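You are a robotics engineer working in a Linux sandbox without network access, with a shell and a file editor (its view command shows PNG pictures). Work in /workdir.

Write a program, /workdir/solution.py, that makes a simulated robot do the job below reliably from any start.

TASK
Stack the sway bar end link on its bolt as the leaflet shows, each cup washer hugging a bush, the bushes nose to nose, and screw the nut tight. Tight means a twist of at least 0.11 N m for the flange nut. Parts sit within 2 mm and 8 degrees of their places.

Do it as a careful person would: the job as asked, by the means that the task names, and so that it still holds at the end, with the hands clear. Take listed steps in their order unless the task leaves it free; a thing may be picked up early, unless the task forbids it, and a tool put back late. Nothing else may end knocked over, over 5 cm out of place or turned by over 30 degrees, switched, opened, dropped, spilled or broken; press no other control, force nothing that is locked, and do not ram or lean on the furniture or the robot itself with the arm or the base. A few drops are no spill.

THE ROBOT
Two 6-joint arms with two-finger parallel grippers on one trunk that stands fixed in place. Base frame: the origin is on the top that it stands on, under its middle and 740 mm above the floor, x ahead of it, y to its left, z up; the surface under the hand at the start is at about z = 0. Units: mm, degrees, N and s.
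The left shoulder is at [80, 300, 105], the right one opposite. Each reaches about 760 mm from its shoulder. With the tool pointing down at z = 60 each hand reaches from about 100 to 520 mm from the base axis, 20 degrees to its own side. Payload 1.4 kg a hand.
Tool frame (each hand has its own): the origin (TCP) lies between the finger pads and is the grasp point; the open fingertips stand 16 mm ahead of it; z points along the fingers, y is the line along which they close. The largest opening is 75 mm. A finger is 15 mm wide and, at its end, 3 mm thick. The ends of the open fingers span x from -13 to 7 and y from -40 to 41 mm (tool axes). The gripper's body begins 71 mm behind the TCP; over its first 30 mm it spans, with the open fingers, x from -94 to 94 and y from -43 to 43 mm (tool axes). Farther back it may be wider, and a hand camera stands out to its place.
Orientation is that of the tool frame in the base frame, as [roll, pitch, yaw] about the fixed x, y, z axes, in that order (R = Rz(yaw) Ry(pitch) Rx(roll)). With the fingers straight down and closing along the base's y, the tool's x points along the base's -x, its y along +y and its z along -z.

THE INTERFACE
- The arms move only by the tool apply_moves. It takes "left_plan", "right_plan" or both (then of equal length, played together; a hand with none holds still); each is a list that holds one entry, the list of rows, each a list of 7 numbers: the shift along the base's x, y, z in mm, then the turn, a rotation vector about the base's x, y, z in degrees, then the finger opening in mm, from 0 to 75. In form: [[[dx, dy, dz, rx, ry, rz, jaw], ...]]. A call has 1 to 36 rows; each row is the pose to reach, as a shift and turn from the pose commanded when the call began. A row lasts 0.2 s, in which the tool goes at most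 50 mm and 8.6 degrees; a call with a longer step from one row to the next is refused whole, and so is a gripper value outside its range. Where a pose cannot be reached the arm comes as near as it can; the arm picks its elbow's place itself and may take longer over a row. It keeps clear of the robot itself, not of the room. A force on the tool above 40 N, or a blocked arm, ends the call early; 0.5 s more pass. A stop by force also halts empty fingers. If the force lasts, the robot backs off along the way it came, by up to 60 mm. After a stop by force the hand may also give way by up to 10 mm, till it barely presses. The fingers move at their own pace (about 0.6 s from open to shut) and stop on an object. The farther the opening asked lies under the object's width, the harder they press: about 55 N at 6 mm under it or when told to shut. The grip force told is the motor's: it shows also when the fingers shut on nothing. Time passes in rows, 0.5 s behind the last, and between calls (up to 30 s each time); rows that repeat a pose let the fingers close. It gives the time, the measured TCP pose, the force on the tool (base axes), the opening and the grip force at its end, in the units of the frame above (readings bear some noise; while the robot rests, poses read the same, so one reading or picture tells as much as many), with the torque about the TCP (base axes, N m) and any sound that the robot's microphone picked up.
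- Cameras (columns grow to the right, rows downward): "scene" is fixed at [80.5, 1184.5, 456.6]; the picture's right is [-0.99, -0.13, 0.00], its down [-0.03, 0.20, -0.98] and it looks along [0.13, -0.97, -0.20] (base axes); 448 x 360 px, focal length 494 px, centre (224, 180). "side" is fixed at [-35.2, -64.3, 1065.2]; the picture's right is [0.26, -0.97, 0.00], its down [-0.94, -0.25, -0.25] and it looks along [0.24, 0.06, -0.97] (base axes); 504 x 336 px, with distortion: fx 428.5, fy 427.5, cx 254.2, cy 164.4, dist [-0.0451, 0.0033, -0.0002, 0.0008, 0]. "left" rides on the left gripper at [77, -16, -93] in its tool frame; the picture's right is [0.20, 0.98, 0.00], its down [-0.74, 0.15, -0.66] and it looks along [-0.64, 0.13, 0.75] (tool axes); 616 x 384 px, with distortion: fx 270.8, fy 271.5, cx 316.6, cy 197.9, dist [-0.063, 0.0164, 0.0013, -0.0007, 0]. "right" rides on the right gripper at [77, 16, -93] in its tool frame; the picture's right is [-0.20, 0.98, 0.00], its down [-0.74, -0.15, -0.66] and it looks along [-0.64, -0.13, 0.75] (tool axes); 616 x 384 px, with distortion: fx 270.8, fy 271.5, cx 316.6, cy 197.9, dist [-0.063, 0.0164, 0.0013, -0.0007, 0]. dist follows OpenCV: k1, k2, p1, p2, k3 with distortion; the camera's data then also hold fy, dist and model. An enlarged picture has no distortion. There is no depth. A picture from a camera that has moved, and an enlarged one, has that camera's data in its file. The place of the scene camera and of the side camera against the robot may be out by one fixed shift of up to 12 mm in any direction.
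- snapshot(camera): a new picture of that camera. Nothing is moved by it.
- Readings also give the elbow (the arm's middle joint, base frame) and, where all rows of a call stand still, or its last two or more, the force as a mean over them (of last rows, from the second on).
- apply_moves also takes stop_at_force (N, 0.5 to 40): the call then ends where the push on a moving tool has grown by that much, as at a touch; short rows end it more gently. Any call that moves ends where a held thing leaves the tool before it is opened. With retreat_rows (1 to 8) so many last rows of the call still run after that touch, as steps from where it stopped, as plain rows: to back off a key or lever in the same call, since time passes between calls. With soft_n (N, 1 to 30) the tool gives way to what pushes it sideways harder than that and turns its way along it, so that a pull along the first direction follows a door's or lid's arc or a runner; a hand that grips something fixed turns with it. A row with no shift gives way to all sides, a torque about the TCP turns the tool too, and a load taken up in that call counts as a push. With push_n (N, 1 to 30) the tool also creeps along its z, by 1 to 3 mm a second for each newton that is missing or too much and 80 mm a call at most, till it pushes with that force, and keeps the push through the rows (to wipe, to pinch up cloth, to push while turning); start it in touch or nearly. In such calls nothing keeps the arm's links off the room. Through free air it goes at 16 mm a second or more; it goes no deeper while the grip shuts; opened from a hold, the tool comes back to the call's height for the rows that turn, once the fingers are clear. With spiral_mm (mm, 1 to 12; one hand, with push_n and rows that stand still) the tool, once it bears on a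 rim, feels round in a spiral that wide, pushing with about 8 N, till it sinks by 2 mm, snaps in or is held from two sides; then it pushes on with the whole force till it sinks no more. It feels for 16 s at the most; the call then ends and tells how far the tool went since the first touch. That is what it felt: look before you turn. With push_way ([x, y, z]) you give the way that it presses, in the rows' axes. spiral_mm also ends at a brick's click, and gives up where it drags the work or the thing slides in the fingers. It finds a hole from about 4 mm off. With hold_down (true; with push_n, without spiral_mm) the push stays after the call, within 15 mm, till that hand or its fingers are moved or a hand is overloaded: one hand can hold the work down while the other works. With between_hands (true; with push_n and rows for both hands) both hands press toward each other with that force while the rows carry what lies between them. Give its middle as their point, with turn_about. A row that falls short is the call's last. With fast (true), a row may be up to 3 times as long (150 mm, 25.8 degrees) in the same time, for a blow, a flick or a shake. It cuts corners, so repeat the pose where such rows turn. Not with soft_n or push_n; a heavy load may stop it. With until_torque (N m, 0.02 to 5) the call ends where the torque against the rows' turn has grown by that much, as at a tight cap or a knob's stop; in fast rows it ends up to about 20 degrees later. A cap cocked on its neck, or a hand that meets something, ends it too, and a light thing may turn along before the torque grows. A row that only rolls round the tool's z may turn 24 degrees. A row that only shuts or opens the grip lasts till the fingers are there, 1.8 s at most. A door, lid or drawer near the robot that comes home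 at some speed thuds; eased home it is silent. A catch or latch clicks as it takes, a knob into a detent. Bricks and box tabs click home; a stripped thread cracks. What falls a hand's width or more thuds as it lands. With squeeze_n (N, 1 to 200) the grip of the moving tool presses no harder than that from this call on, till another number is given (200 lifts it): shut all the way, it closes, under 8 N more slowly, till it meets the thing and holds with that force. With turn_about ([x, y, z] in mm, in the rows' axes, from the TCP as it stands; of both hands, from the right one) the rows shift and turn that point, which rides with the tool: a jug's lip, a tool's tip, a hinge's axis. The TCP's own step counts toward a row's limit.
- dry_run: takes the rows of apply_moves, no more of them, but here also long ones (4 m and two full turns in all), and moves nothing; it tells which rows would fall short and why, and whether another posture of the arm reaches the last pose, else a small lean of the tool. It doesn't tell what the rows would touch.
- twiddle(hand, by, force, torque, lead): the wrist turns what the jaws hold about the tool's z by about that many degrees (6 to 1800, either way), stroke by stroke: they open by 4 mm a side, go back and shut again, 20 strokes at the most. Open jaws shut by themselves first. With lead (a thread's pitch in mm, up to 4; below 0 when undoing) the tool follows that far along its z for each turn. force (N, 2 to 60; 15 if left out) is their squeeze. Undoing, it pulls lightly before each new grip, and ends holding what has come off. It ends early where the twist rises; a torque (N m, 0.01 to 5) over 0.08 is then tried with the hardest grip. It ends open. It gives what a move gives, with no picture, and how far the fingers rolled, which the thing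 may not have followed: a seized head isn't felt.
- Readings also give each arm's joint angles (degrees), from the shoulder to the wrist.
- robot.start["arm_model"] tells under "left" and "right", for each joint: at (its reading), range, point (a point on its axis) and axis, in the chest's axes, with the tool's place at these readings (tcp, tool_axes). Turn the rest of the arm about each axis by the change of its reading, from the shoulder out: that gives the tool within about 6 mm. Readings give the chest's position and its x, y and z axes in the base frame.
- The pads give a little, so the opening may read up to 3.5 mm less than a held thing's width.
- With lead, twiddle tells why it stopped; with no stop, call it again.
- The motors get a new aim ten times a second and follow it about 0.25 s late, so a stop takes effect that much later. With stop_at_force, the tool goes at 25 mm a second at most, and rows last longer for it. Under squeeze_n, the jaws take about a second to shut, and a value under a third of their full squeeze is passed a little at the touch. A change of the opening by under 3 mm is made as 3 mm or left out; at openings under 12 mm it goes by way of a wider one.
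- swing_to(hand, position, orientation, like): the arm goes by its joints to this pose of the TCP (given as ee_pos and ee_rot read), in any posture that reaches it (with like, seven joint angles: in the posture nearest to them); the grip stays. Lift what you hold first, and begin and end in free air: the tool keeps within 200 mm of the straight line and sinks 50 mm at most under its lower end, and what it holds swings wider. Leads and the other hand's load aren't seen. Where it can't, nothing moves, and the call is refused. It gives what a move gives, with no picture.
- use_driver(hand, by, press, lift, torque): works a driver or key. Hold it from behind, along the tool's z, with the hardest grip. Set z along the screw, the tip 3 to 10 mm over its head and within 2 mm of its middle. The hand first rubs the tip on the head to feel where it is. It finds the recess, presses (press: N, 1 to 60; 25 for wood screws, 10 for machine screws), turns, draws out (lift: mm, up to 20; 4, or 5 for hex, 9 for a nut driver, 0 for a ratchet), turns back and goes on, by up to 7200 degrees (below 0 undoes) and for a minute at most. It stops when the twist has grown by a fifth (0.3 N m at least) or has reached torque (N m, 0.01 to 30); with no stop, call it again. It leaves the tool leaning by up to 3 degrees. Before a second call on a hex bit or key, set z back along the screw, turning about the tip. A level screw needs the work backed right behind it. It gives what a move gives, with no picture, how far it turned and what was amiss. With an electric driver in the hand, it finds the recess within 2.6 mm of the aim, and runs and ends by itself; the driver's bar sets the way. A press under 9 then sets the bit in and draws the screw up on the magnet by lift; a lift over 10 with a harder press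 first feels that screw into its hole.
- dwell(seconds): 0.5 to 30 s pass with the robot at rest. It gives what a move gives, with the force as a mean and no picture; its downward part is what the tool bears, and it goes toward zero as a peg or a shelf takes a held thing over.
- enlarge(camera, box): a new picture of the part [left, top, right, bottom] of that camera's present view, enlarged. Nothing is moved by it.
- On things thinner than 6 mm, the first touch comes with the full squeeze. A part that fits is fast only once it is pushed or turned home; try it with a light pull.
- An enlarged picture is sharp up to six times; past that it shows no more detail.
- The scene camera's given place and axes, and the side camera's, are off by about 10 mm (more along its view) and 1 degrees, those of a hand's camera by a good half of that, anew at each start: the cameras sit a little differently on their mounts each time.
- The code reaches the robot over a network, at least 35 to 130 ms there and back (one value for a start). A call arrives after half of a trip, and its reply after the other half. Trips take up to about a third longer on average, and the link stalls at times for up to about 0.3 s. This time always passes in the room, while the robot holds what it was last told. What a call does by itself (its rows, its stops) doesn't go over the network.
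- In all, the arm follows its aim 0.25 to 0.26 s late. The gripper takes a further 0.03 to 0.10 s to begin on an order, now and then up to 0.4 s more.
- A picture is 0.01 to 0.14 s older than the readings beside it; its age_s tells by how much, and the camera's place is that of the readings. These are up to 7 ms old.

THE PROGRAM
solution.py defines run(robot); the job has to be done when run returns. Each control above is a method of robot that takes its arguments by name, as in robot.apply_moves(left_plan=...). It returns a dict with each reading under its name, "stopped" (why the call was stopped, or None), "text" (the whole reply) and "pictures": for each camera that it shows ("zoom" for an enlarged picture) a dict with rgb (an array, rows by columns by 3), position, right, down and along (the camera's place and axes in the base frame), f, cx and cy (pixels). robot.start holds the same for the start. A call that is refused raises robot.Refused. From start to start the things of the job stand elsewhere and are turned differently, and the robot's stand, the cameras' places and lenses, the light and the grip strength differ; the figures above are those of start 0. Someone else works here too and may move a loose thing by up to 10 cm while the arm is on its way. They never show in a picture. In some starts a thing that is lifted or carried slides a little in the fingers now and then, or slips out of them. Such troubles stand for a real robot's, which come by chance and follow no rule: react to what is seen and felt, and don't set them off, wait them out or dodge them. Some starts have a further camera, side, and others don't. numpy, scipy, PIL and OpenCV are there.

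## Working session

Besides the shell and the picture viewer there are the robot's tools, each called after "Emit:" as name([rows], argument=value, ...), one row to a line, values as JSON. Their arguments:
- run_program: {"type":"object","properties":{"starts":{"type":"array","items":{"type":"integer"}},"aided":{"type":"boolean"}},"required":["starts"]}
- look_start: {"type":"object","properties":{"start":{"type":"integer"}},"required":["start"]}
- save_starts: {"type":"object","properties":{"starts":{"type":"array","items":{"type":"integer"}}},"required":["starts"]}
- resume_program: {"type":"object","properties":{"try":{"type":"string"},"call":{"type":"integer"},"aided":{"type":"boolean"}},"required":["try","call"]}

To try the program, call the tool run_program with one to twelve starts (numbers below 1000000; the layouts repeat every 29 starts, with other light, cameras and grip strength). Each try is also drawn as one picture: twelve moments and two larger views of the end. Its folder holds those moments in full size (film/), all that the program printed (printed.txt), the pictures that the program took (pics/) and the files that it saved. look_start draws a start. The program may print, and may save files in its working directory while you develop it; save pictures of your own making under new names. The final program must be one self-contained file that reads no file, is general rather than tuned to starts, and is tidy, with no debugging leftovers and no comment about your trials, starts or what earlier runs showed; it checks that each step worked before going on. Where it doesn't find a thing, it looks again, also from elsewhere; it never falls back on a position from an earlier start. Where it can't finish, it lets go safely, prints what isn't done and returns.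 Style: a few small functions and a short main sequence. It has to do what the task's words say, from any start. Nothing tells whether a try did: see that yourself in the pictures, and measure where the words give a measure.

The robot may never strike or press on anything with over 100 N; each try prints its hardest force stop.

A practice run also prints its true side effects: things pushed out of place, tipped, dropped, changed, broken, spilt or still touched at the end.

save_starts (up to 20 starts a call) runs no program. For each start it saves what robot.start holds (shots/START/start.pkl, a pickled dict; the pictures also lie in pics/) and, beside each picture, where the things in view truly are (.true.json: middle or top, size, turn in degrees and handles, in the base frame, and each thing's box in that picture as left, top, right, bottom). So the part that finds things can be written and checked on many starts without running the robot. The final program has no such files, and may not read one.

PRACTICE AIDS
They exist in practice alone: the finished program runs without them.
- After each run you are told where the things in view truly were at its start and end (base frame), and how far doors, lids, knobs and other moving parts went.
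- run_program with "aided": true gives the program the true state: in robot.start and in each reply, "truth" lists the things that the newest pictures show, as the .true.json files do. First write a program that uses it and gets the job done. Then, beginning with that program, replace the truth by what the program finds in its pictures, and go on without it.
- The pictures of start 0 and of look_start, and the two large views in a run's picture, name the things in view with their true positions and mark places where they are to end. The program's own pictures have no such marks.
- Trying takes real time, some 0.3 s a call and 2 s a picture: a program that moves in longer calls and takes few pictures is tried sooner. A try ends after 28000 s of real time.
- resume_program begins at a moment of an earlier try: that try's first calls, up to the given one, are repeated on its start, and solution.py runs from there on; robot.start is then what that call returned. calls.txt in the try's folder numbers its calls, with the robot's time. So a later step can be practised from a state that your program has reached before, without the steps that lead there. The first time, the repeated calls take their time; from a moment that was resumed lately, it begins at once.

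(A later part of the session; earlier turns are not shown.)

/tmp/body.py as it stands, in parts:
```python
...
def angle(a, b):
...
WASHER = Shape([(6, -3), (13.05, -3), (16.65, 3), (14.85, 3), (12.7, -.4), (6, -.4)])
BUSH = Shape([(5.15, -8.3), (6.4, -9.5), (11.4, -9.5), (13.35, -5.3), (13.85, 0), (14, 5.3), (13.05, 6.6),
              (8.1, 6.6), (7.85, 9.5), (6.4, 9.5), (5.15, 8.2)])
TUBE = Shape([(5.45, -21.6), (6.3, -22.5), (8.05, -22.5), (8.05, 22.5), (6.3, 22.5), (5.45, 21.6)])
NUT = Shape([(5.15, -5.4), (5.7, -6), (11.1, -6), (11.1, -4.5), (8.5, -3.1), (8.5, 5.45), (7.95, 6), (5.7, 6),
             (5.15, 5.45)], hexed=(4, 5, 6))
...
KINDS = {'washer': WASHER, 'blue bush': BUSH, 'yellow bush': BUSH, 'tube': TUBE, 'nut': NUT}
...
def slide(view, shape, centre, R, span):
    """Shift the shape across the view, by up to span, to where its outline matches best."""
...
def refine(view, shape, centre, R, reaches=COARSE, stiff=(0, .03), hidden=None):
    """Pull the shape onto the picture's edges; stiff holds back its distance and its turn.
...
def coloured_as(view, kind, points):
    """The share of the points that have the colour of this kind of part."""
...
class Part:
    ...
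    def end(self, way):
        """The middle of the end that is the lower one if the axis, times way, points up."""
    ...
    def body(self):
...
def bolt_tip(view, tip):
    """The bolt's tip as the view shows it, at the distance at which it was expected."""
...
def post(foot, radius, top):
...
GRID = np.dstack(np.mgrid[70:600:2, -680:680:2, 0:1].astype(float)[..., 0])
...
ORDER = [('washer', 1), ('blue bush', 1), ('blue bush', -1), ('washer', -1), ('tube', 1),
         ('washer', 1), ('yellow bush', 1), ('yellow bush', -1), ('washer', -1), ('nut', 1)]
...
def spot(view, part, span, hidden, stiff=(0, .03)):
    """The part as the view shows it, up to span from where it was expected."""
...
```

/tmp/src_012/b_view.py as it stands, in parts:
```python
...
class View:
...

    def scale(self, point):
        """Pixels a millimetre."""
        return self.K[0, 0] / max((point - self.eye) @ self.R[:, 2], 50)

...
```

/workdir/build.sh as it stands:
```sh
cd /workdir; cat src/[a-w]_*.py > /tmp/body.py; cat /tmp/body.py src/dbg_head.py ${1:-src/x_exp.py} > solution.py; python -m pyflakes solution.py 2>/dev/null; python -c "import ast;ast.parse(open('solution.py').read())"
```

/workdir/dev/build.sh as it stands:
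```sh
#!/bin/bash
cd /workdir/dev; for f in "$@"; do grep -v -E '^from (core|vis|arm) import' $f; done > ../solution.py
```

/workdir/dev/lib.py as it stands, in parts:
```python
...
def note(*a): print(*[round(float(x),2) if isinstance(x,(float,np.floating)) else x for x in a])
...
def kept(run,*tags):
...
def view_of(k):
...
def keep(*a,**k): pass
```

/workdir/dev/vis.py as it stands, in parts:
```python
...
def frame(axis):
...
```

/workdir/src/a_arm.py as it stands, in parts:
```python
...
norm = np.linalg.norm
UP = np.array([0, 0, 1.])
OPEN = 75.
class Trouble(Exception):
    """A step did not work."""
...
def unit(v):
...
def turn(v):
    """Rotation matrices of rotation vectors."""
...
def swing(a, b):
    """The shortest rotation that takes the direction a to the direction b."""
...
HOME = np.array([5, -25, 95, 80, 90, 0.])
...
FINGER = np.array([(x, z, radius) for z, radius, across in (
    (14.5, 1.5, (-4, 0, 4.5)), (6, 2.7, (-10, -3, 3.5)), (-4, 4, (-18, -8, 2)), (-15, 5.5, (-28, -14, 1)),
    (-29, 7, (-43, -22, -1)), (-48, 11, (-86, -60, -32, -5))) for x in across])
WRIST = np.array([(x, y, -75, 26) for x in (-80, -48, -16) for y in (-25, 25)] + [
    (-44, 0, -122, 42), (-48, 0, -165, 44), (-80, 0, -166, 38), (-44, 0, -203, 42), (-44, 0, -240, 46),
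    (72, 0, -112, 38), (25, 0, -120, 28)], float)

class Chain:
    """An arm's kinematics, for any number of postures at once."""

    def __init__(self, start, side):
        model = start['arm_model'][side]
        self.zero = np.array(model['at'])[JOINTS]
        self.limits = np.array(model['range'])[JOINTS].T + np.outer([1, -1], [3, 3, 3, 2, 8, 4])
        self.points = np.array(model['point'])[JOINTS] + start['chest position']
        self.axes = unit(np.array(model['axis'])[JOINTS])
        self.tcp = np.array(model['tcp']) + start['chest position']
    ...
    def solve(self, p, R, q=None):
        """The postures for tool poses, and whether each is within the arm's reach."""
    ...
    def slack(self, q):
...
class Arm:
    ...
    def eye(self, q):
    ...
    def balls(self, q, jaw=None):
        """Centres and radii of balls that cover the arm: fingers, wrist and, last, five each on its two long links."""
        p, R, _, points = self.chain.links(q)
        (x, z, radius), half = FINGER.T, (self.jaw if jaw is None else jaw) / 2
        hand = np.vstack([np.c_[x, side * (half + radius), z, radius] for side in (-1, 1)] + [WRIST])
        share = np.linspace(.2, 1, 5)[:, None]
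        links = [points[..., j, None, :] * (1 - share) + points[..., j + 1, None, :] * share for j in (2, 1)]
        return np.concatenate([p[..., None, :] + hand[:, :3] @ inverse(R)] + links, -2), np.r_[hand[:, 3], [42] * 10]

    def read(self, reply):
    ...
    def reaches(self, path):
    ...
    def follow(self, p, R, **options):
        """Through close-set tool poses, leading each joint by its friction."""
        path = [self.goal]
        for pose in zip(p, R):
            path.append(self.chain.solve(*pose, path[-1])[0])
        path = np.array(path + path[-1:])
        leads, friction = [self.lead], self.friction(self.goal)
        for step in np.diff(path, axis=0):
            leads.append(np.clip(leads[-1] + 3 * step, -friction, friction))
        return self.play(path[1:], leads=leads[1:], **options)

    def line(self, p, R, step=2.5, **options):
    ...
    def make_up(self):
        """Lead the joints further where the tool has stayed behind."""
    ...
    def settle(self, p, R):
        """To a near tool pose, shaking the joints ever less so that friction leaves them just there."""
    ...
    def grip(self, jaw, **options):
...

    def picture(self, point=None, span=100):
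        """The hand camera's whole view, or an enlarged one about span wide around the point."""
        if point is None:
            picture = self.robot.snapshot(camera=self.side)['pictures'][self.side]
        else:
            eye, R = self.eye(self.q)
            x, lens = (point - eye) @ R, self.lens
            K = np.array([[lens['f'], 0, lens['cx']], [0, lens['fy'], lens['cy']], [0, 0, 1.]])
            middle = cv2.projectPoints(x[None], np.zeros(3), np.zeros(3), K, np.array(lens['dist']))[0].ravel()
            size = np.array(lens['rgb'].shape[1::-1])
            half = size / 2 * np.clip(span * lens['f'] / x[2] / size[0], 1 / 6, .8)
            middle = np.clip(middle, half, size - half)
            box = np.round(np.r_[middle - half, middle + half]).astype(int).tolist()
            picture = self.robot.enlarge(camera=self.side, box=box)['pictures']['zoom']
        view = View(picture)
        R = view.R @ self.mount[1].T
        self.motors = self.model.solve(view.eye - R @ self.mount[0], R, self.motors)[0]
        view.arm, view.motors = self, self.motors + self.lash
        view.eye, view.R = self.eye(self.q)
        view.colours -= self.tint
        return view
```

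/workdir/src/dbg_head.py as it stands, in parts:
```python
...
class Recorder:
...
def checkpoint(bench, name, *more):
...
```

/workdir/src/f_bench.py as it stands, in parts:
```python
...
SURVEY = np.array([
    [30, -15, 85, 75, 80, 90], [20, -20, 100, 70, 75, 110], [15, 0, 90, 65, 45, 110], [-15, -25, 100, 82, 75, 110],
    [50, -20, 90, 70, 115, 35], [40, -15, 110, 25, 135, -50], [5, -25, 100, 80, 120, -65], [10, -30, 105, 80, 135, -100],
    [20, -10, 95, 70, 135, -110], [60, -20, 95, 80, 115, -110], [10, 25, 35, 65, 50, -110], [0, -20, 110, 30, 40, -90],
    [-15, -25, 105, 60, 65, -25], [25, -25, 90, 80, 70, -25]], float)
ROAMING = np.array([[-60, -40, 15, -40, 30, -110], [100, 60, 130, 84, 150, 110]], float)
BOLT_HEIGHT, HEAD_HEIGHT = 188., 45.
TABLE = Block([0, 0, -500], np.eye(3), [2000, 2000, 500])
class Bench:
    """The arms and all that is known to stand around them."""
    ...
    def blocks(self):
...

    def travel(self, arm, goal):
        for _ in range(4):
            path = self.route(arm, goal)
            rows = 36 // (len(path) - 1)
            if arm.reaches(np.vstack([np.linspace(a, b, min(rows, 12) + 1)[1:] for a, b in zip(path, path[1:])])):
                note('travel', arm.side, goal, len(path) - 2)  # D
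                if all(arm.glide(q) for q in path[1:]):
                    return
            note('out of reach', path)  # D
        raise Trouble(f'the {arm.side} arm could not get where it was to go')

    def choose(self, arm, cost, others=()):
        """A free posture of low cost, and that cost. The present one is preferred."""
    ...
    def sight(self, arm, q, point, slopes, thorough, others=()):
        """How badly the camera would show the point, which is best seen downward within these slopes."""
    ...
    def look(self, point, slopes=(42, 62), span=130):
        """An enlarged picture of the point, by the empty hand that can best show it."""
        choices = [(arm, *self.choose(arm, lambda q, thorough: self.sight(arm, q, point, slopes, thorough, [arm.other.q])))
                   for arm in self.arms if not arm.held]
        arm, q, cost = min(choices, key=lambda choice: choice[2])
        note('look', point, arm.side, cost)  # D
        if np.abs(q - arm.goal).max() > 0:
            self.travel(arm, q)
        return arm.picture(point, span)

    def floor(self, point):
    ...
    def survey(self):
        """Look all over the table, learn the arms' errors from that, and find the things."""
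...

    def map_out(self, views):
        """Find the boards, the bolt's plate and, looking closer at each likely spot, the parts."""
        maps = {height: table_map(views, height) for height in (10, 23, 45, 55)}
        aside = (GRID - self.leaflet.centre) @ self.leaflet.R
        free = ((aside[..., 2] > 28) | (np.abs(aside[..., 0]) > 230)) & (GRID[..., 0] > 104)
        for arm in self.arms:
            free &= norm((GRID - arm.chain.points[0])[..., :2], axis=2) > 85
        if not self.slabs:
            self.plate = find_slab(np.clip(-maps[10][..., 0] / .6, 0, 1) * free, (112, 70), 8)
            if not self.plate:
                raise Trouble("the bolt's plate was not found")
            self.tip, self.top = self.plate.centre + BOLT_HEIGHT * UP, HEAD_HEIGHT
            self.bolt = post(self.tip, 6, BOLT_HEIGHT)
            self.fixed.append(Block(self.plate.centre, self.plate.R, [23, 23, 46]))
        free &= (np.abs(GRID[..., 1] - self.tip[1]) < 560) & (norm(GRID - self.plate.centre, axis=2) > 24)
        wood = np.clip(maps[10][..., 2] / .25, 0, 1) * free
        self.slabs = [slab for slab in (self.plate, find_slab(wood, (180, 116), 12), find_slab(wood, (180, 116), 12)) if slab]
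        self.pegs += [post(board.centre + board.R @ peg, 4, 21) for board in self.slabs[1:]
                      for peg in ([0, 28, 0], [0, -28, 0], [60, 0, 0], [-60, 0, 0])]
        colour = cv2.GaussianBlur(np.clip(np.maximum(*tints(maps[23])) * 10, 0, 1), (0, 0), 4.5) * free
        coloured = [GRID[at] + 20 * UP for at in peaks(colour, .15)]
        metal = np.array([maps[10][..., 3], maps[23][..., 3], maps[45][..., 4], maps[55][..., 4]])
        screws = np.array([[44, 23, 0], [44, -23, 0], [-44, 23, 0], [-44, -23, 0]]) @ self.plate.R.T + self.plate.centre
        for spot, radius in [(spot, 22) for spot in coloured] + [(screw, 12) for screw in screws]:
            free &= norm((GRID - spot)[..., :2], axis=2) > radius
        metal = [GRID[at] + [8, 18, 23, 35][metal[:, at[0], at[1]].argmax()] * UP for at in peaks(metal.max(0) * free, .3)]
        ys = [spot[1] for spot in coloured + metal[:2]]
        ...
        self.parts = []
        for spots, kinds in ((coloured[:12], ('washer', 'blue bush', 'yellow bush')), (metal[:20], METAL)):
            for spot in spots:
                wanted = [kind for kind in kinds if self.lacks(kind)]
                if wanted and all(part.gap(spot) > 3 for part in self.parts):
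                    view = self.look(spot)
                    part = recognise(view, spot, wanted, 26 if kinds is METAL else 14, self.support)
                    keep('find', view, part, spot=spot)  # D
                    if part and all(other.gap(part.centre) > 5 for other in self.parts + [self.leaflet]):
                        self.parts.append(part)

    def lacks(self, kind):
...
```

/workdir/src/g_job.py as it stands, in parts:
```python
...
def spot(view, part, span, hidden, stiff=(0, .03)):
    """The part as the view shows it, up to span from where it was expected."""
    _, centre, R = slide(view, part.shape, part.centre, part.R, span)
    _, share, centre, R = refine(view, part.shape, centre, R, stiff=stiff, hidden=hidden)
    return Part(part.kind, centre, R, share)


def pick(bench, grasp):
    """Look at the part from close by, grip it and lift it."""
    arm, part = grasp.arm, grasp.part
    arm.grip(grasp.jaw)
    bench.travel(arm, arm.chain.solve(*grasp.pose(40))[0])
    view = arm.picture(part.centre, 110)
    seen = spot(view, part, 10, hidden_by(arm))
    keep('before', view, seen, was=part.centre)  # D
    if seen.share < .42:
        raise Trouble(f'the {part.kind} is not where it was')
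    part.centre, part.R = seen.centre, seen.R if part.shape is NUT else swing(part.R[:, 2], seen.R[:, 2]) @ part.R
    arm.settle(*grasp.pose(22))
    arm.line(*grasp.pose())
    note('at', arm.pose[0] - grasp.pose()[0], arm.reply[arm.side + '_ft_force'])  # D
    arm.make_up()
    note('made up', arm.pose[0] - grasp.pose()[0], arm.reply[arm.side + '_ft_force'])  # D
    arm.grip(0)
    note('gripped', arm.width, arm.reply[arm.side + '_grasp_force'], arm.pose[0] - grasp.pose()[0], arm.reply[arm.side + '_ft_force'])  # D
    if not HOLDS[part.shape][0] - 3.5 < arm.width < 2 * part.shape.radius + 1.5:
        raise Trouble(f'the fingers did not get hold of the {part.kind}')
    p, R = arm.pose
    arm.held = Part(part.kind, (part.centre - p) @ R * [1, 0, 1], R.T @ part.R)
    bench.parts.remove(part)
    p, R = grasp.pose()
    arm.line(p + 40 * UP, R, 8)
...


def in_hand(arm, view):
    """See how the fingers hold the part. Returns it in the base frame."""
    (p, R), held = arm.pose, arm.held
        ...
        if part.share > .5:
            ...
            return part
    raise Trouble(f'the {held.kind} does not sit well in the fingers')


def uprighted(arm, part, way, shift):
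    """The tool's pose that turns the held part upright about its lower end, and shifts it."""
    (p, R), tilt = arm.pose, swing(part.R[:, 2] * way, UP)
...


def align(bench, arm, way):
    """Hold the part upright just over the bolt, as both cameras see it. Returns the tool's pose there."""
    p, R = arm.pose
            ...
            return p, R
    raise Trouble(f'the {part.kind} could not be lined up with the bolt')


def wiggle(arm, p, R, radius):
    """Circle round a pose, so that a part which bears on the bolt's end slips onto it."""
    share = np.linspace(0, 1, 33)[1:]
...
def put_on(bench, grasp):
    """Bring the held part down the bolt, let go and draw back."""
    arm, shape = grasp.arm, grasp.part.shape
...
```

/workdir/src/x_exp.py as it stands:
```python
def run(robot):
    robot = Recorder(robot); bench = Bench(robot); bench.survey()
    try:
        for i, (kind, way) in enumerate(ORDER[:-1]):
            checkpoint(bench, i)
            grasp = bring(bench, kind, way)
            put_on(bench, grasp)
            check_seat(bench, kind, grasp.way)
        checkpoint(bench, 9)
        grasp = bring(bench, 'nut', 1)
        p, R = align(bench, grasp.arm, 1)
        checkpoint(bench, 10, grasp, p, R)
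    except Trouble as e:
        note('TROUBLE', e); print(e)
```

```bash
cd /workdir/dev
cat > t.py <<'E'
from lib import *
def place(top,kind,way,xy):
    low,high=np.sort(KINDS[kind].seats*way)
    return Part(kind,np.r_[xy,top-low],np.diag([1.,way,way])),top-low+high
def on_line(view, point, foot):
    ray = point - view.eye
    return view.eye + ray * ((foot - view.eye)[:2] @ ray[:2]) / (ray[:2] @ ray[:2])
def test(v,part,span=5):
    s=spot(v,part,span,None,(5,.1))
    return f"{s.share:.2f} c{coloured_as(v,part.kind,s.body()):.2f} dz{(on_line(v,s.centre,part.centre)-part.centre)[2]:5.1f} t{angle(s.R[:,2],part.R[:,2]):3.0f}"
for run in sorted(glob.glob('/workdir/runs/01[36]_*')):
    top=44.3;run=os.path.basename(run)
    for i,k in enumerate(kept(run,'seat')):
        v=view_of(k);xy=k['part'][1][:2]
        part,top=place(top,*ORDER[i],xy);top-=.08
        nxt,_=place(top,*ORDER[i+1],xy)
        print(run[:3],k['s'],i,part.kind[:4],test(v,part),'| next',nxt.kind[:4],test(v,nxt))
E
python t.py
```

```text
013 10 0 wash 0.47 c0.82 dz -1.0 t  3 | next blue 0.14 c0.00 dz -2.9 t  2
013 10 1 blue 0.59 c0.91 dz  0.1 t  2 | next blue 0.17 c0.48 dz -7.1 t  2
013 10 2 blue 0.62 c0.95 dz  0.2 t  2 | next wash 0.23 c0.00 dz -1.6 t  4
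013 10 3 wash 0.55 c0.86 dz -0.7 t  1 | next tube 0.49 c0.89 dz -2.3 t  1
013 10 4 tube 0.61 c0.92 dz -0.2 t  1 | next wash 0.23 c0.00 dz -1.8 t  1
013 10 5 wash 0.52 c0.81 dz -0.4 t  2 | next yell 0.19 c0.51 dz -2.5 t  4
013 3 0 wash 0.72 c0.88 dz -3.2 t  1 | next blue 0.17 c0.00 dz -5.0 t  1
013 3 1 blue 0.61 c0.90 dz -3.6 t  2 | next blue 0.13 c0.30 dz -6.0 t  2
013 3 2 blue 0.60 c0.95 dz -3.1 t  2 | next wash 0.16 c0.00 dz -6.3 t  4
013 3 3 wash 0.64 c0.85 dz -2.3 t  1 | next tube 0.15 c0.92 dz -1.3 t  1
016 10 0 wash 0.46 c0.82 dz -0.9 t  3 | next blue 0.12 c0.00 dz -2.4 t  3
016 10 1 blue 0.60 c0.91 dz -0.3 t  2 | next blue 0.17 c0.47 dz -7.5 t  2
016 13 0 wash 0.72 c0.86 dz -0.4 t  0 | next blue 0.16 c0.00 dz -1.6 t  1
016 3 0 wash 0.46 c0.82 dz -2.4 t  3 | next blue 0.13 c0.00 dz -3.2 t  2
016 3 1 blue 0.62 c0.89 dz -2.6 t  2 | next blue 0.17 c0.08 dz -1.4 t  3
016 3 2 blue 0.58 c0.87 dz -3.0 t  2 | next wash 0.24 c0.00 dz -4.9 t  3
016 3 3 wash 0.65 c0.85 dz -2.5 t  1 | next tube 0.20 c0.87 dz -4.7 t  1
016 3 4 tube 0.54 c0.96 dz -2.2 t  1 | next wash 0.13 c0.00 dz -4.4 t  2
016 3 5 wash 0.77 c0.88 dz -1.2 t  1 | next yell 0.20 c0.43 dz -1.0 t  2
016 3 6 yell 0.68 c0.93 dz -1.7 t  2 | next yell 0.25 c0.00 dz  5.3 t  0
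016 3 7 yell 0.65 c0.92 dz -1.3 t  1 | next wash 0.30 c0.64 dz -3.5 t  3
016 3 8 wash 0.74 c0.85 dz -1.6 t  1 | next nut 0.25 c0.70 dz -1.5 t  2
016 6 0 wash 0.50 c0.88 dz  1.0 t  1 | next blue 0.15 c0.00 dz  1.2 t  1
016 6 1 blue 0.62 c0.92 dz  0.9 t  1 | next blue 0.27 c0.52 dz -6.7 t  3
016 6 2 blue 0.63 c0.97 dz  0.7 t  1 | next wash 0.30 c0.12 dz -1.7 t  4
016 6 3 wash 0.57 c0.85 dz -0.5 t  1 | next tube 0.45 c0.84 dz -3.3 t  0
016 6 4 tube 0.60 c0.96 dz  0.6 t  1 | next wash 0.19 c0.00 dz  5.9 t  3
016 6 5 wash 0.62 c0.85 dz -0.4 t  0 | next yell 0.19 c0.52 dz -3.3 t  2
016 6 6 yell 0.63 c0.90 dz -0.6 t  1 | next yell 0.24 c0.40 dz -6.2 t  1
```

```bash
cd /workdir; cp -r src /tmp/src_018; rm src/g_job.py; cat > src/g_grasp.py <<'E'
# ---------------------------------------------------------------- choosing a grasp

# The leaflet's order from the bolt's head up: each part's kind, and whether its cup or nose points up (1) or down (-1).
ORDER = [('washer', 1), ('blue bush', 1), ('blue bush', -1), ('washer', -1), ('tube', 1),
         ('washer', 1), ('yellow bush', 1), ('yellow bush', -1), ('washer', -1), ('nut', 1)]
# Where each shape may be held: its width there, the height on it, how far along the tool's z it lies, and a cost.
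HOLDS = {WASHER: [(33.3, 2.7, 8, 0), (33.3, 2.7, 10.5, .2), (33.3, 2.7, 12.5, .6), (33.3, -1, 14, 4)],
         BUSH: [(28, 1, 9, 0), (28, 1, 12, .3)],
         TUBE: [(16, 10, 7, 0), (16, 10, 12.5, .3)],
         NUT: [(17, 4.4, 12, 0), (17, 4.4, 13.5, .3), (22.2, -5, 12, 3)]}
LEANS = np.arange(15, 111, 5.)
DOWN = np.diag([-1., 1, -1])
HOVER, CARRY = 8., 62.


def leaning(yaw, lean):
    """The tool's turns for fingers that point down but for a lean toward the yaw."""
    yaw, lean = np.broadcast_arrays(yaw, lean)
    return turn(yaw[..., None] * UP) @ turn(lean[..., None] * [0, -1, 0]) @ DOWN


def holding(point, R, depth):
    """The place of a tool that has the point between its pads, so far along its z."""
    return point + R[..., 0] / 2 - R[..., 2] * np.asarray(depth)[..., None]


def ease(arm, q, reached):
    """A cost for postures, which grows near the joints' stops, at long reach and with a folded elbow."""
    cost = np.maximum(0, 12 - arm.chain.slack(q)) / 12 + np.maximum(0, q[..., 1] - 15) / 25
    return np.where(reached, cost + np.maximum(0, q[..., 2] - 130) / 10, np.inf)


def at_bolt(bench, arm, shape):
    """For each lean of the hand on an upright part: a cost, and the best yaw to bring it down the bolt with."""
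    toward = bench.tip - arm.chain.points[0]
    aside = np.arange(-75, 76, 15.)[:, None] if shape is not NUT else np.array([[30.]])
    yaws = np.degrees(np.arctan2(toward[1], toward[0])) + aside
    R = leaning(yaws, LEANS)
    cost = np.abs(aside) / 60 + np.abs(LEANS - 30) / 20
    rise = shape.half + HOLDS[shape][0][1]
    for height in (rise + 30, rise, rise - (CARRY if shape is not NUT else 13)):
        q, reached = arm.chain.solve(holding(bench.tip + height * UP, R, 10), R)
        gaps = bench.gap(arm, q, 45, skip=[bench.bolt] + bench.stack)
        cost = cost + ease(arm, q, reached & (gaps > 8)) / 3
    return cost.min(0), yaws[cost.argmin(0), 0]


def holds(shape, way, lean_costs):
    """All holds on a part whose axis, times way, is to point up: cost, lean, width and the pose in the part's axes."""
    spins = np.arange(0, 360, 60. if shape is NUT else 10) + 30
    k, spin, i = [grid.ravel() for grid in np.meshgrid(np.arange(len(LEANS)), spins, np.arange(len(HOLDS[shape])))]
    width, height, depth, cost = np.array(HOLDS[shape])[i].T
    R = np.diag([1, way, way]) @ leaning(spin, LEANS[k])
    return cost + lean_costs[k], k, width, holding(height[:, None] * UP * (way if shape is TUBE else 1), R, depth), R


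class Grasp:
    """A way to hold a part whose axis, times way, is to point up; p and R are the tool's pose in the part's axes."""

    def __init__(self, arm, part, way, p, R, jaw, yaw):
        self.arm, self.part, self.way, self.p, self.R, self.jaw, self.yaw = arm, part, way, p, R, jaw, yaw

    def pose(self, back=0):
        R = self.part.R @ self.R
        return self.part.centre + self.part.R @ self.p - back * R[:, 2], R

    def over(self, point):
        """The posture that holds the part upright with its lower end at the point."""
        R = np.diag([1, self.way, self.way])
        y = R @ self.R[:, 1]
        R = turn((self.yaw + 90 - np.degrees(np.arctan2(y[1], y[0]))) * UP) @ R
        return self.arm.chain.solve(point + self.part.shape.half * UP + R @ self.p, R @ self.R)[0]


def grasps(bench, arm, part, way, lean_costs, yaws):
    """The ways in which the arm can pick the part up, with their costs."""
    cost, k, width, p, R = holds(part.shape, way, lean_costs)
    usable = np.isfinite(cost) & ((part.R @ R)[:, 2, 2] < -.5)
    if not usable.any():
        return
    cost, k, width, p, R = [values[usable] for values in (cost, k, width, p, R)]
    at, turned = part.centre + p @ part.R.T, part.R @ R
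    qs, reached = arm.chain.solve(np.array([at, at - 15 * turned[..., 2], at - 40 * turned[..., 2], at + 40 * UP]), turned)
    cost = cost + ease(arm, qs, reached).mean(0) - part.share
    floors = [TABLE] + bench.slabs
    sunk = min(0, part.centre[2] - part.shape.depth(part.R) - bench.floor(part.centre))
    for size in set(width[np.isfinite(cost)]):
        good = np.flatnonzero(np.isfinite(cost) & (width == size))
        for jaw, tight in ((size + 14, 0), (size + 7, .7)):
            gaps = bench.gap(arm, qs[:, good], jaw, skip=[part] + floors).min(0)
            balls, radii = arm.balls(qs[0, good], jaw)
            lows = np.min([floor.gap(balls - sunk * UP) - radii for floor in floors], (0, 2))
            for i, gap, low in zip(good, gaps, lows):
                if gap > -2 and low > -1:
                    yield (cost[i] + tight + max(0, 10 - gap) ** 2 / 40 + max(0, 3 - low) / 3,
                           Grasp(arm, part, way, p[i], R[i], jaw, yaws[k[i]]))


def choose_grasp(bench, kind, ways, for_bolt):
    """The best grasp on a part of this kind, or None; for_bolt, it must also let the hand bring it down the bolt."""
    found, refused = [], []
    for arm in bench.arms:
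        costs, yaws = at_bolt(bench, arm, KINDS[kind])
        found += [choice for part in bench.parts if part.kind == kind for way in ways
                  for choice in grasps(bench, arm, part, way, costs if for_bolt else np.abs(LEANS - 25) / 20, yaws)]
    for cost, grasp in sorted(found, key=first):
        arm = grasp.arm
        q = arm.chain.solve(*grasp.pose())[0]
        if len(refused) < 12 and all(np.abs(q - bad).max() > 8 for bad in refused):
            before = arm.chain.solve(*grasp.pose(40), q)[0]
            stand_by(bench, arm, np.linspace(q, grasp.over(bench.tip) if for_bolt else HOME, 4).tolist() + [before])
            if arm.reaches(np.vstack([np.linspace(arm.goal, HOME, 8), np.linspace(HOME, before, 12), [q]])):
                note('plan', kind, grasp.way, for_bolt, arm.side, cost, grasp.part.centre, q, grasp.jaw, grasp.yaw, angle(-grasp.R[:, 2] * grasp.way, UP), -grasp.p @ grasp.R)  # D
                return grasp
            refused.append(q)


def stand_by(bench, arm, postures, working=None):
    """Bring the other arm out of the way of these postures; from there it is to see the work from the side."""
    helper = arm.other
    along = unit((bench.tip - (arm.chain.points[0] if working is None else arm.eye(working)[0]))[:2])

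    def cost(q, thorough):
        across = np.abs(unit((bench.tip - helper.eye(q)[0])[:, :2]) @ along)
        cost = bench.sight(helper, q, bench.tip, (5, 20), thorough) + 6 * np.maximum(0, across - .4)
        return cost / 5 if working is None else cost

    q, value = bench.choose(helper, cost, np.array(postures))
    note('stand by', q, value)  # D
    bench.travel(helper, q)


E
cat > src/h_fetch.py <<'E'
# ---------------------------------------------------------------- fetching a part

def hidden_by(*arms):
    """Close-set balls that fill the arms' fingers."""
    z = np.arange(14.5, -40, -2.5)
    radius, low, high = [np.interp(-z, [-14.5, -6, 4, 15, 29, 48], values) for values in (
        (1.5, 2.7, 4, 5.5, 7, 11), (-4, -10, -18, -28, -43, -86), (4.5, 3.5, 2, 1, -1, -5))]
    balls = [arm.pose[0] + np.c_[x, side * (arm.width / 2 + radius), z] @ arm.pose[1].T
             for arm in arms for x in np.linspace(low, high, 6) for side in (-1, 1)]
    return np.vstack(balls), np.tile(radius + 1.2, len(balls))


def spot(view, part, span, hidden=None, stiff=(0, .03)):
    """The part as the view shows it, up to span from where it was expected."""
    _, centre, R = slide(view, part.shape, part.centre, part.R, span)
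    _, share, centre, R = refine(view, part.shape, centre, R, stiff=stiff, hidden=hidden)
    return Part(part.kind, centre, R, share)


def grip_part(bench, grasp):
    """Look at the part from close by and grip it."""
    arm, part = grasp.arm, grasp.part
    arm.grip(grasp.jaw)
    bench.travel(arm, arm.chain.solve(*grasp.pose(40))[0])
    view = arm.picture(part.centre, 110)
    seen = spot(view, part, 10, hidden_by(*bench.arms))
    keep('before', view, seen, was=part.centre)  # D
    if seen.share < .42 or angle(seen.R[:, 2], part.R[:, 2]) > 20:
        raise Trouble(f'the {part.kind} is not where it was')
    part.centre, part.R = seen.centre, seen.R if part.shape is NUT else swing(part.R[:, 2], seen.R[:, 2]) @ part.R
    arm.settle(*grasp.pose(22))
    arm.line(*grasp.pose())
    arm.make_up()
    note('made up', arm.pose[0] - grasp.pose()[0], arm.reply[arm.side + '_ft_force'])  # D
    arm.grip(0)
    note('gripped', arm.width, arm.reply[arm.side + '_grasp_force'], arm.pose[0] - grasp.pose()[0], arm.reply[arm.side + '_ft_force'])  # D
    if not HOLDS[part.shape][0][0] - 5 < arm.width < 2 * part.shape.radius + 1.5:
        arm.let_go(grasp.jaw)
        raise Trouble(f'the fingers did not get hold of the {part.kind}')
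    p, R = arm.pose
    arm.held = Part(part.kind, (part.centre - p) @ R * [1, 0, 1], R.T @ part.R)


def pick(bench, grasp):
    grip_part(bench, grasp)
    bench.parts.remove(grasp.part)
    if grasp.part.shape is WASHER and grasp.part.centre[2] > 19:
        bench.fixed.append(post(grasp.part.centre, 8, 30))
    p, R = grasp.pose()
    grasp.arm.line(p + 40 * UP, R, 8)


def in_hand(arm, view=None):
    """See how the fingers hold the part. Returns it in the base frame."""
    (p, R), held = arm.pose, arm.held
    view = view or arm.picture(p + R @ held.centre)
    for span, pivot in [(6, 0)] + [(14, pivot) for pivot in (0, 15, -15, 30, -30)]:
        part = spot(view, Part(held.kind, p + R @ held.centre, R @ turn([0, pivot, 0]) @ held.R), span, hidden_by(arm))
        keep('held', view, part, tool=arm.pose, width=arm.width)  # D
        if part.share > .5:
            arm.held = Part(held.kind, (part.centre - p) @ R, R.T @ part.R)
            return part
    raise Trouble(f'the {held.kind} does not sit well in the fingers')


def hand_over(bench, giver, way):
    """Pass the held part to the other hand, which takes it from the side that suits the bolt. Returns that grasp."""
    taker, part = giver.other, in_hand(giver)
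    lean_costs, yaws = at_bolt(bench, taker, part.shape)
    cost, k, width, p, R = holds(part.shape, way, lean_costs)
    at, turned = giver.held.centre + p @ giver.held.R.T, giver.held.R @ R
    giving, taking = hand_balls(giver.width + 4), hand_balls(2 * part.shape.radius + 12)
    gaps = [(distance.cdist(a + taking[:, :3] @ T.T, giving[:, :3]) - taking[:, 3:] - giving[:, 3]).min() for a, T in zip(at, turned)]
    i = np.argmin(cost + np.maximum(0, 8 - np.array(gaps)))
    note('hand over', cost[i], gaps[i], LEANS[k[i]], at[i], turned[i])  # D

    def meeting(q, thorough):
        place, T = giver.chain.pose(q)
        qs, reached = taker.chain.solve(np.array([place + T @ (at[i] - back * turned[i][:, 2]) for back in (0, 40)]), T @ turned[i])
        cost = np.minimum(ease(taker, qs, reached).sum(0) + ease(giver, q, True), 30) + norm(place - [280, 0, 300], axis=1) / 100
        return cost + np.maximum(0, 35 - bench.gap(taker, qs).min(0)) / 3 if thorough else cost

    bench.travel(taker, HOME)
    q, cost = bench.choose(giver, meeting)
    note('meeting', q, cost)  # D
    if gaps[i] < 1 or cost > 15:
        raise Trouble(f'no way to pass the {part.kind} from hand to hand')
    bench.travel(giver, q)
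    place, T = giver.pose
    part.centre, part.R = place + T @ giver.held.centre, T @ giver.held.R
    grasp = Grasp(taker, part, way, p[i], R[i], width[i] + 14, yaws[k[i]])
    grip_part(bench, grasp)
    giver.let_go(giver.width + 12)
    bench.travel(giver, HOME)
    return grasp


def fetch(bench, kind, way):
    """Take a part of this kind and hold it above the bolt, the other hand looking on. Returns the grasp."""
    grasp = choose_grasp(bench, kind, (1, -1) if kind == 'tube' else (way,), True)
    first_grasp = grasp or choose_grasp(bench, kind, (1, -1), False)
    if not first_grasp:
        raise Trouble(f'no {kind} lies where a hand can take it')
    pick(bench, first_grasp)
    grasp = grasp or hand_over(bench, first_grasp.arm, way)
    over = grasp.over(bench.tip + 28 * UP)
    bench.travel(grasp.arm, over)
    stand_by(bench, grasp.arm, [over, grasp.over(bench.tip - min(CARRY, bench.tip[2] - bench.top) * UP)], grasp.over(bench.tip))
    return grasp


def put_down(bench, arm):
    """Lay what the fingers hold on a free part of the table."""
    places = GRID[::5, ::5].reshape(-1, 3)
    toward = (places - arm.chain.points[0])[:, :2]
    room = np.min([block.gap(places + 5 * UP) for block in bench.blocks() if block is not TABLE], 0)
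    cost = np.abs(norm(toward, axis=1) - 300) / 2 + norm(places - arm.pose[0], axis=1) / 10 - np.minimum(room, 110)
    i = np.argsort(cost)[:300]
    R = leaning(np.degrees(np.arctan2(toward[i, 1], toward[i, 0])), 20)
    qs, reached = arm.chain.solve(places[i] + np.array([20, 75])[:, None, None] * UP, R)
    best = np.argmin(cost[i] + 50 * ease(arm, qs, reached & (bench.gap(arm, qs, OPEN, [TABLE]) > 15)).sum(0))
    note('put down', places[i[best]], room[i[best]])  # D
    stand_by(bench, arm, np.linspace(qs[0, best], arm.goal, 4))
    bench.travel(arm, qs[1, best])
    arm.line(places[i[best]] + 18 * UP, R[best], 4, stop_at_force=8)
    arm.held = None
    arm.grip(arm.width + 7)
    arm.let_go(OPEN)


E
cat > src/i_stack.py <<'E'
# ---------------------------------------------------------------- stacking

def uprighted(arm, part, way, shift):
    """The tool's pose that turns the held part upright about its lower end, and shifts it."""
    (p, R), tilt = arm.pose, swing(part.R[:, 2] * way, UP)
    return part.end(way) + shift + tilt @ (p - part.end(way)), tilt @ R


def align(bench, arm, way):
    """Hold the part upright just over the bolt, as both cameras see it. Returns the tool's pose there."""
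    part = in_hand(arm)
    p, R = uprighted(arm, part, way, bench.tip + HOVER * UP - part.end(way))
    arm.line(p, R, 6)
    for _ in range(5):
        arm.settle(p, R)
        middle, span = bench.tip + (part.shape.half + 1) * UP, 95 + 2 * part.shape.half
        views = [camera.picture(middle, span) for camera in (arm, arm.other)]
        part = in_hand(arm, views[0])
        beside = spot(views[1], part, 5, hidden_by(arm), (20, 20))
        keep('beside', views[1], beside, tip=bench.tip)  # D
        across = unit(np.cross([bench.tip - view.eye for view in views], UP))
        tips = np.array([bolt_tip(view, bench.tip) for view in views])
        off = np.linalg.solve(across[:, :2], ((tips - [part.end(way), beside.end(way)]) * across).sum(1))
        bench.tip[:2] += np.linalg.solve(across[:, :2], ((tips - bench.tip) * across).sum(1)) / 2
        height = views[0].passing(part.end(way), bench.tip - np.r_[off, 0])[2] - bench.tip[2]
        note('align', off, angle(part.R[:, 2] * way, UP), (tips - bench.tip).ravel(), beside.end(way) - tips[1], part.end(way) - bench.tip, height, arm.pose[0] - p)  # D
        p, R = uprighted(arm, part, way, np.r_[off, HOVER - height])
        if norm(off) < 3 and angle(part.R[:, 2] * way, UP) < 2:
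            for _ in range(5):
                if norm((arm.pose[0] - p)[:2]) > 1:
                    arm.settle(p, R)
            note('aligned', arm.pose[0] - p)  # D
            return p, R
    raise Trouble(f'the {part.kind} could not be lined up with the bolt')


def wiggle(arm, p, R, radius):
    """Circle round a pose, so that a part which bears on the bolt's end slips onto it."""
    share = np.linspace(0, 1, 33)[1:]
    circles = turn(1080 * share[:, None] * UP)[..., 0] * radius * np.minimum(1, 2 * np.sin(np.pi * share))[:, None]
    arm.follow(p + circles, [R] * len(share))
    note('wiggled', radius, arm.pose[0] - p, arm.reply[arm.side + '_ft_force'])  # D


def put_on(bench, arm, way):
    """Bring the held part down the bolt, let go and draw back."""
    for _ in range(3):
        p, R = align(bench, arm, way)
        low = p - (HOVER + 10) * UP
        arm.line(low, R, 1.5)
        note('entered', arm.pose[0] - low, arm.reply[arm.side + '_ft_force'])  # D
        for radius in (2.5, 5):
            if arm.pose[0][2] > low[2] + 3.5:
                wiggle(arm, low, R, radius)
        if arm.pose[0][2] < low[2] + 5:
            try:
                arm.line(p - (HOVER + min(CARRY, bench.tip[2] - bench.top - 5)) * UP, R, 3)
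                note('carried', arm.pose[0] - arm.chain.pose(arm.goal)[0], arm.reply[arm.side + '_ft_force'], arm.reply[arm.side + '_torque'])  # D
            finally:
                arm.let_go(max(arm.width + 16, 45))
            return
        arm.line(p, R)
    raise Trouble(f'the {arm.held.kind} did not go onto the bolt')


def count_in(bench, kind, way):
    """If such a part is seen lying on top of the stack, it is counted in and the answer is True."""
    low, high = np.sort(KINDS[kind].seats * way)
    part = Part(kind, np.r_[bench.tip[:2], bench.top - low], np.diag([1., way, way]))
    for slopes in ((15, 35), (2, 12), (38, 45)):
        view = bench.look(part.centre, slopes, 110)
        seen = spot(view, part, 5, stiff=(5, .1))
        keep('seat', view, seen)  # D
        note('seat', view.passing(seen.centre, part.centre) - part.centre, coloured_as(view, kind, seen.body()))  # D
        if (seen.share > .38 and coloured_as(view, kind, seen.body()) > .65 and angle(seen.R[:, 2], way * UP) < 8
                and abs(view.passing(seen.centre, part.centre)[2] - part.centre[2]) < 5):
            bench.stack.append(part)
            bench.top = part.centre[2] + high
            return True
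    return False


def stack(bench, kind, way):
    grasp = fetch(bench, kind, way)
    put_on(bench, grasp.arm, grasp.way)
    if not count_in(bench, kind, way):
        raise Trouble(f'the {kind} is not seen on the stack')


# ---------------------------------------------------------------- the nut

PITCH, STROKE, TWIST = 1.5, 60., .25


def nut_height(bench, arm, height):
    """How high the nut stands over the top washer, going by a guess; None if it is not on the bolt."""
    washer = bench.stack[-1]
    centre = washer.centre + (WASHER.half + height + NUT.half) * UP
    view, hidden = arm.picture(centre - 5 * UP), hidden_by(arm)
    nut = max((spot(view, Part('nut', centre, turn(spin * UP)), 5, hidden, (5, .1)) for spin in (0, 20, 40)),
              key=lambda nut: nut.share)
    washer = spot(view, washer, 5, (np.vstack([hidden[0], nut.centre - 3 * UP]), np.r_[hidden[1], 11]), (5, 5))
    centres = [view.passing(part.centre, bench.tip) for part in (nut, washer)]
    keep('nut', view, nut); keep('under', view, washer); note('nut height', centres[0] - centres[1] - 9 * UP, centres[0] - bench.tip)  # D
    if nut.share > .4 and angle(nut.R[:, 2], UP) < 12:
        return centres[0][2] - centres[1][2] - WASHER.half - NUT.half, centres[0][2]
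    return None, None


def start_nut(bench):
    """Fetch the nut and set it on the thread's start. Returns the arm, which still grips it."""
    arm = fetch(bench, 'nut', 1).arm
    for _ in range(3):
        p, R = align(bench, arm, 1)
        low = p - (HOVER + 8) * UP
        arm.line(low, R, 1.5)
        note('entered', arm.pose[0] - low, arm.reply[arm.side + '_ft_force'])  # D
        wiggle(arm, low, R, 3.5)
        height = nut_height(bench, arm, 9)[0]
        if height is not None and height < 10.8:
            arm.held = None
            return arm
        arm.line(p, R)
    raise Trouble('the nut did not go onto the bolt')


def stroke(arm, axis, press):
    """Turn the gripped nut clockwise, pressing by going so much lower. True if its twist has ended the stroke."""
    (p, R), T = arm.chain.pose(arm.goal), turn(-STROKE * UP)
    p = axis + T @ (p - axis) - press * UP
    done = arm.line(p, T @ R, until_torque=TWIST)
    note('stroke', done, arm.pose[0] - p, axis, arm.reply[arm.side + '_ft_force'], arm.reply[arm.side + '_torque'], arm.width)  # D
    if done:
        axis[:2] += .3 * np.linalg.solve((np.eye(3) - T)[:2, :2], (arm.pose[0] - p)[:2])
    return arm.reply[arm.side + '_torque'][2] > .8 * TWIST


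def screw_down(bench, arm):
    """Turn the nut stroke by stroke until it twice resists the twist and is seen to sit on the washer."""
    costs, yaws = at_bolt(bench, arm, NUT)
    R, axis, lag = leaning(yaws[costs.argmin()], LEANS[costs.argmin()]), bench.tip.copy(), np.zeros(3)
    stand_by(bench, arm, [arm.chain.solve(holding(axis, T @ R, 12), T @ R)[0] for T in turn([0 * UP, -STROKE * UP])])
    stroke(arm, axis, 0)
    height, level, resisted, heights = 9, arm.pose[0][2] - 14, 0, []
    for n in range(70):
        arm.grip(32)
        p = holding(np.r_[axis[:2], level + HOLDS[NUT][0][1]], R, 12)
        arm.line(p - lag, R)
        lag += .5 * (arm.pose[0] - p)
        if n % 6 == 0 or resisted:
            height, level = nut_height(bench, arm, height)
            if height is None:
                raise Trouble('the nut is not on the bolt')
            if resisted > 1 and height < 1.5:
                return arm.let_go(40)
            p = holding(np.r_[axis[:2], level + HOLDS[NUT][0][1]], R, 12)
            arm.line(p - lag, R)
        arm.grip(0)
        note('regrip', n, arm.width, arm.pose[0] - p, lag)  # D
        if stroke(arm, axis, 1.5):
            resisted += 1
        else:
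            resisted = 0
            height, level = height - PITCH * STROKE / 360, level - PITCH * STROKE / 360
    raise Trouble('the nut did not get tight')


E
python - <<'E'
s=open('/workdir/src/a_arm.py').read()
s=s.replace('''class Chain:
''','''def hand_balls(jaw):
    (x, z, radius), half = FINGER.T, jaw / 2
    return np.vstack([np.c_[x, side * (half + radius), z, radius] for side in (-1, 1)] + [WRIST])


class Chain:
''')
s=s.replace('''        (x, z, radius), half = FINGER.T, (self.jaw if jaw is None else jaw) / 2
        hand = np.vstack([np.c_[x, side * (half + radius), z, radius] for side in (-1, 1)] + [WRIST])
        share =''','''        hand = hand_balls(self.width if jaw is None else jaw)
        share =''')
s=s.replace('''    def picture(self, point=None''','''    def let_go(self, jaw):
        """Open by so much, draw the fingers back from where they are and open wide."""
        self.held = None
        self.grip(jaw)
        p, R = self.chain.pose(self.goal)
        self.line(p - 60 * R[:, 2] + 15 * UP * abs(R[2, 2]), R, 8)
        self.grip(OPEN)

    def picture(self, point=None''')
s=s.replace('''            path.append(self.chain.solve(*pose, path[-1])[0])
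''','''            path.append(self.chain.solve(*pose, path[-1])[0])
            if self.chain.slack(path[-1]) < -4 or np.abs(path[-1] - path[-2]).max() > 25:
                raise Trouble(f'the {self.side} arm is at the end of its reach')
''')
open('/workdir/src/a_arm.py','w').write(s)
s=open('/workdir/src/b_view.py').read()
s=s.replace('''    def scale(self, point):''','''    def passing(self, point, foot):
        """Where the line of sight to the point passes the upright line through foot."""
        ray = point - self.eye
        return self.eye + ray * ((foot - self.eye)[:2] @ ray[:2]) / (ray[:2] @ ray[:2])

    def scale(self, point):''')
open('/workdir/src/b_view.py','w').write(s)
s=open('/workdir/src/f_bench.py').read()
s=s.replace('''    def travel(self, arm, goal):
        for _ in range(4):
''','''    def travel(self, arm, goal):
        if np.array_equal(goal, arm.goal):
            return
        for _ in range(4):
''')
s=s.replace('''        if np.abs(q - arm.goal).max() > 0:
            self.travel(arm, q)
''','''        self.travel(arm, q)
''')
s=s.replace("BOLT_HEIGHT, HEAD_HEIGHT = 188., 45.","BOLT_HEIGHT, HEAD_HEIGHT = 188., 44.")
s=s.replace('''    def map_out(self, views):''','''    def search(self):
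        """Look all over the table again for the parts that are still needed."""
        views = []
        for arm in self.arms:
            self.travel(arm.other, HOME)
            for q in SURVEY[self.gap(arm, SURVEY) > 20]:
                self.travel(arm, q)
                views.append(arm.picture())
        self.map_out(views)

    def map_out(self, views):''')
s=s.replace("self.pegs += [post(board","self.pegs = [post(board").replace('''                      for peg in (''','''                     for peg in (''')
s=s.replace("for other in self.parts + [self.leaflet]):","for other in self.parts + self.stack + [self.leaflet]):")
open('/workdir/src/f_bench.py','w').write(s)
E
cat > src/z_main.py <<'E'
# ---------------------------------------------------------------- the job

def clear_hands(bench):
    """Leave both hands open and empty."""
    for arm in bench.arms:
        if arm.jaw == 0 and arm.width > 1.5:
            put_down(bench, arm)
        arm.held = None
        arm.grip(OPEN)


def persist(bench, kind, way):
    """Do one step of the leaflet; after a mishap, look for the parts again and start it anew."""
    for attempt in range(5):
        try:
            if attempt:
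                clear_hands(bench)
                bench.search()
                if kind != 'nut' and bench.lacks(kind) and count_in(bench, kind, way):
                    return
            return screw_down(bench, start_nut(bench)) if kind == 'nut' else stack(bench, kind, way)
        except Trouble as trouble:
            print(f'Step {len(bench.stack) + 1}: {trouble}.')
            note('TROUBLE', trouble)  # D
            checkpoint(bench, f'trouble{len(_CALLS)}')  # D
    raise Trouble(f'the {kind} could not be fitted')


def run(robot):
    robot = Recorder(robot)  # D
    bench = Bench(robot)
    try:
        bench.survey()
        for kind, way in ORDER:
            checkpoint(bench, len(bench.stack))  # D
            persist(bench, kind, way)
        print('The end link is stacked and its nut is tight.')
    except Trouble as trouble:
        print(f'Not done, as {trouble}. Still to fit:', ', '.join(kind for kind, _ in ORDER[len(bench.stack):]))
        clear_hands(bench)
E
sed -i 's#src/x_exp.py}#src/z_main.py}#' build.sh; sh build.sh
```

```text
(no output)
```

```bash
cd /workdir; python - <<'E'
s=open('/workdir/src/i_stack.py').read()
a=s.index('def nut_height'); 
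s=s[:a]+'''def see_nut(bench, arm, gap):
    """The nut's gap over the top washer, going by a guess, and the level of its middle; None if it is not seen."""
    washer = bench.stack[-1]
    centre = washer.centre + (WASHER.half + gap + NUT.half) * UP
    view, hidden = arm.picture(centre - 5 * UP), hidden_by(arm)
    nut = max((spot(view, Part('nut', centre, turn(spin * UP)), 5, hidden, (5, .1)) for spin in (0, 20, 40)),
              key=lambda nut: nut.share)
    washer = spot(view, washer, 5, (np.vstack([hidden[0], nut.centre - 3 * UP]), np.r_[hidden[1], 11]), (5, 5))
    level, under = [view.passing(part.centre, bench.tip)[2] for part in (nut, washer)]
    keep('nut', view, nut); keep('under', view, washer); note('nut gap', level - under - 9, level)  # D
    if min(nut.share, washer.share) > .38 and angle(nut.R[:, 2], UP) < 12:
        return level - under - WASHER.half - NUT.half, level


def start_nut(bench):
    """Fetch the nut and set it on the thread's start. Returns the arm, which still grips it."""
    arm = fetch(bench, 'nut', 1).arm
    for _ in range(3):
        p, R = align(bench, arm, 1)
        low = p - (HOVER + 8) * UP
        arm.line(low, R, 1.5)
        note('entered', arm.pose[0] - low, arm.reply[arm.side + '_ft_force'])  # D
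        wiggle(arm, low, R, 3.5)
        seen = see_nut(bench, arm, 9)
        if seen and seen[0] < 11:
            arm.held = None
            return arm
        arm.line(p, R)
    raise Trouble('the nut did not go onto the bolt')


def stroke(arm, axis, press):
    """Turn the gripped nut clockwise while going down by press. True if it resists with the twist.

    The axis is corrected by how far the bolt has pulled the hand aside.
    """
    (p, R), T = arm.chain.pose(arm.goal), turn(-STROKE * UP)
    p = axis + T @ (p - axis) - press * UP
    done = arm.line(p, T @ R, until_torque=TWIST)
    note('stroke', done, arm.pose[0] - p, axis, arm.reply[arm.side + '_ft_force'], arm.reply[arm.side + '_torque'], arm.width)  # D
    if done:
        axis[:2] += .3 * np.linalg.solve((np.eye(3) - T)[:2, :2], (arm.pose[0] - p)[:2])
    return arm.reply[arm.side + '_torque'][2] > .8 * TWIST


def screw_down(bench, arm):
    """Turn the nut stroke by stroke until it twice resists the twist and is seen to sit on the washer."""
    costs, yaws = at_bolt(bench, arm, NUT)
    R, axis, lag = leaning(yaws[costs.argmin()], LEANS[costs.argmin()]), bench.tip.copy(), np.zeros(3)
    gap, level, resisted = 9, bench.tip[2] + 2, 0
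    try:
        stand_by(bench, arm, [arm.chain.solve(holding(axis, T @ R, 12), T @ R)[0] for T in turn([0 * UP, -STROKE * UP])])
        stroke(arm, axis, 0)
        for n in range(70):
            arm.grip(32)
            for look in (True, False) if n % 6 == 0 or resisted else (False,):
                p = holding(np.r_[axis[:2], level + HOLDS[NUT][0][1]], R, 12)
                arm.line(p - lag, R)
                if look:
                    gap, level = see_nut(bench, arm, gap) or (gap, level)
            lag += .5 * (arm.pose[0] - p)
            if resisted > 1 and gap < 1.5:
                return
            arm.grip(0)
            note('regrip', n, arm.width, arm.pose[0] - p, lag)  # D
            if not 13 < arm.width < 24:
                raise Trouble('the fingers do not find the nut on the bolt')
            resisted = resisted + 1 if stroke(arm, axis, 1.5) else 0
            if not resisted:
                gap, level = gap - PITCH * STROKE / 360, level - PITCH * STROKE / 360
        raise Trouble('the nut did not get tight')
    finally:
        arm.let_go(40)


'''
open('/workdir/src/i_stack.py','w').write(s)
E
sh build.sh
```

```text
(no output)
```

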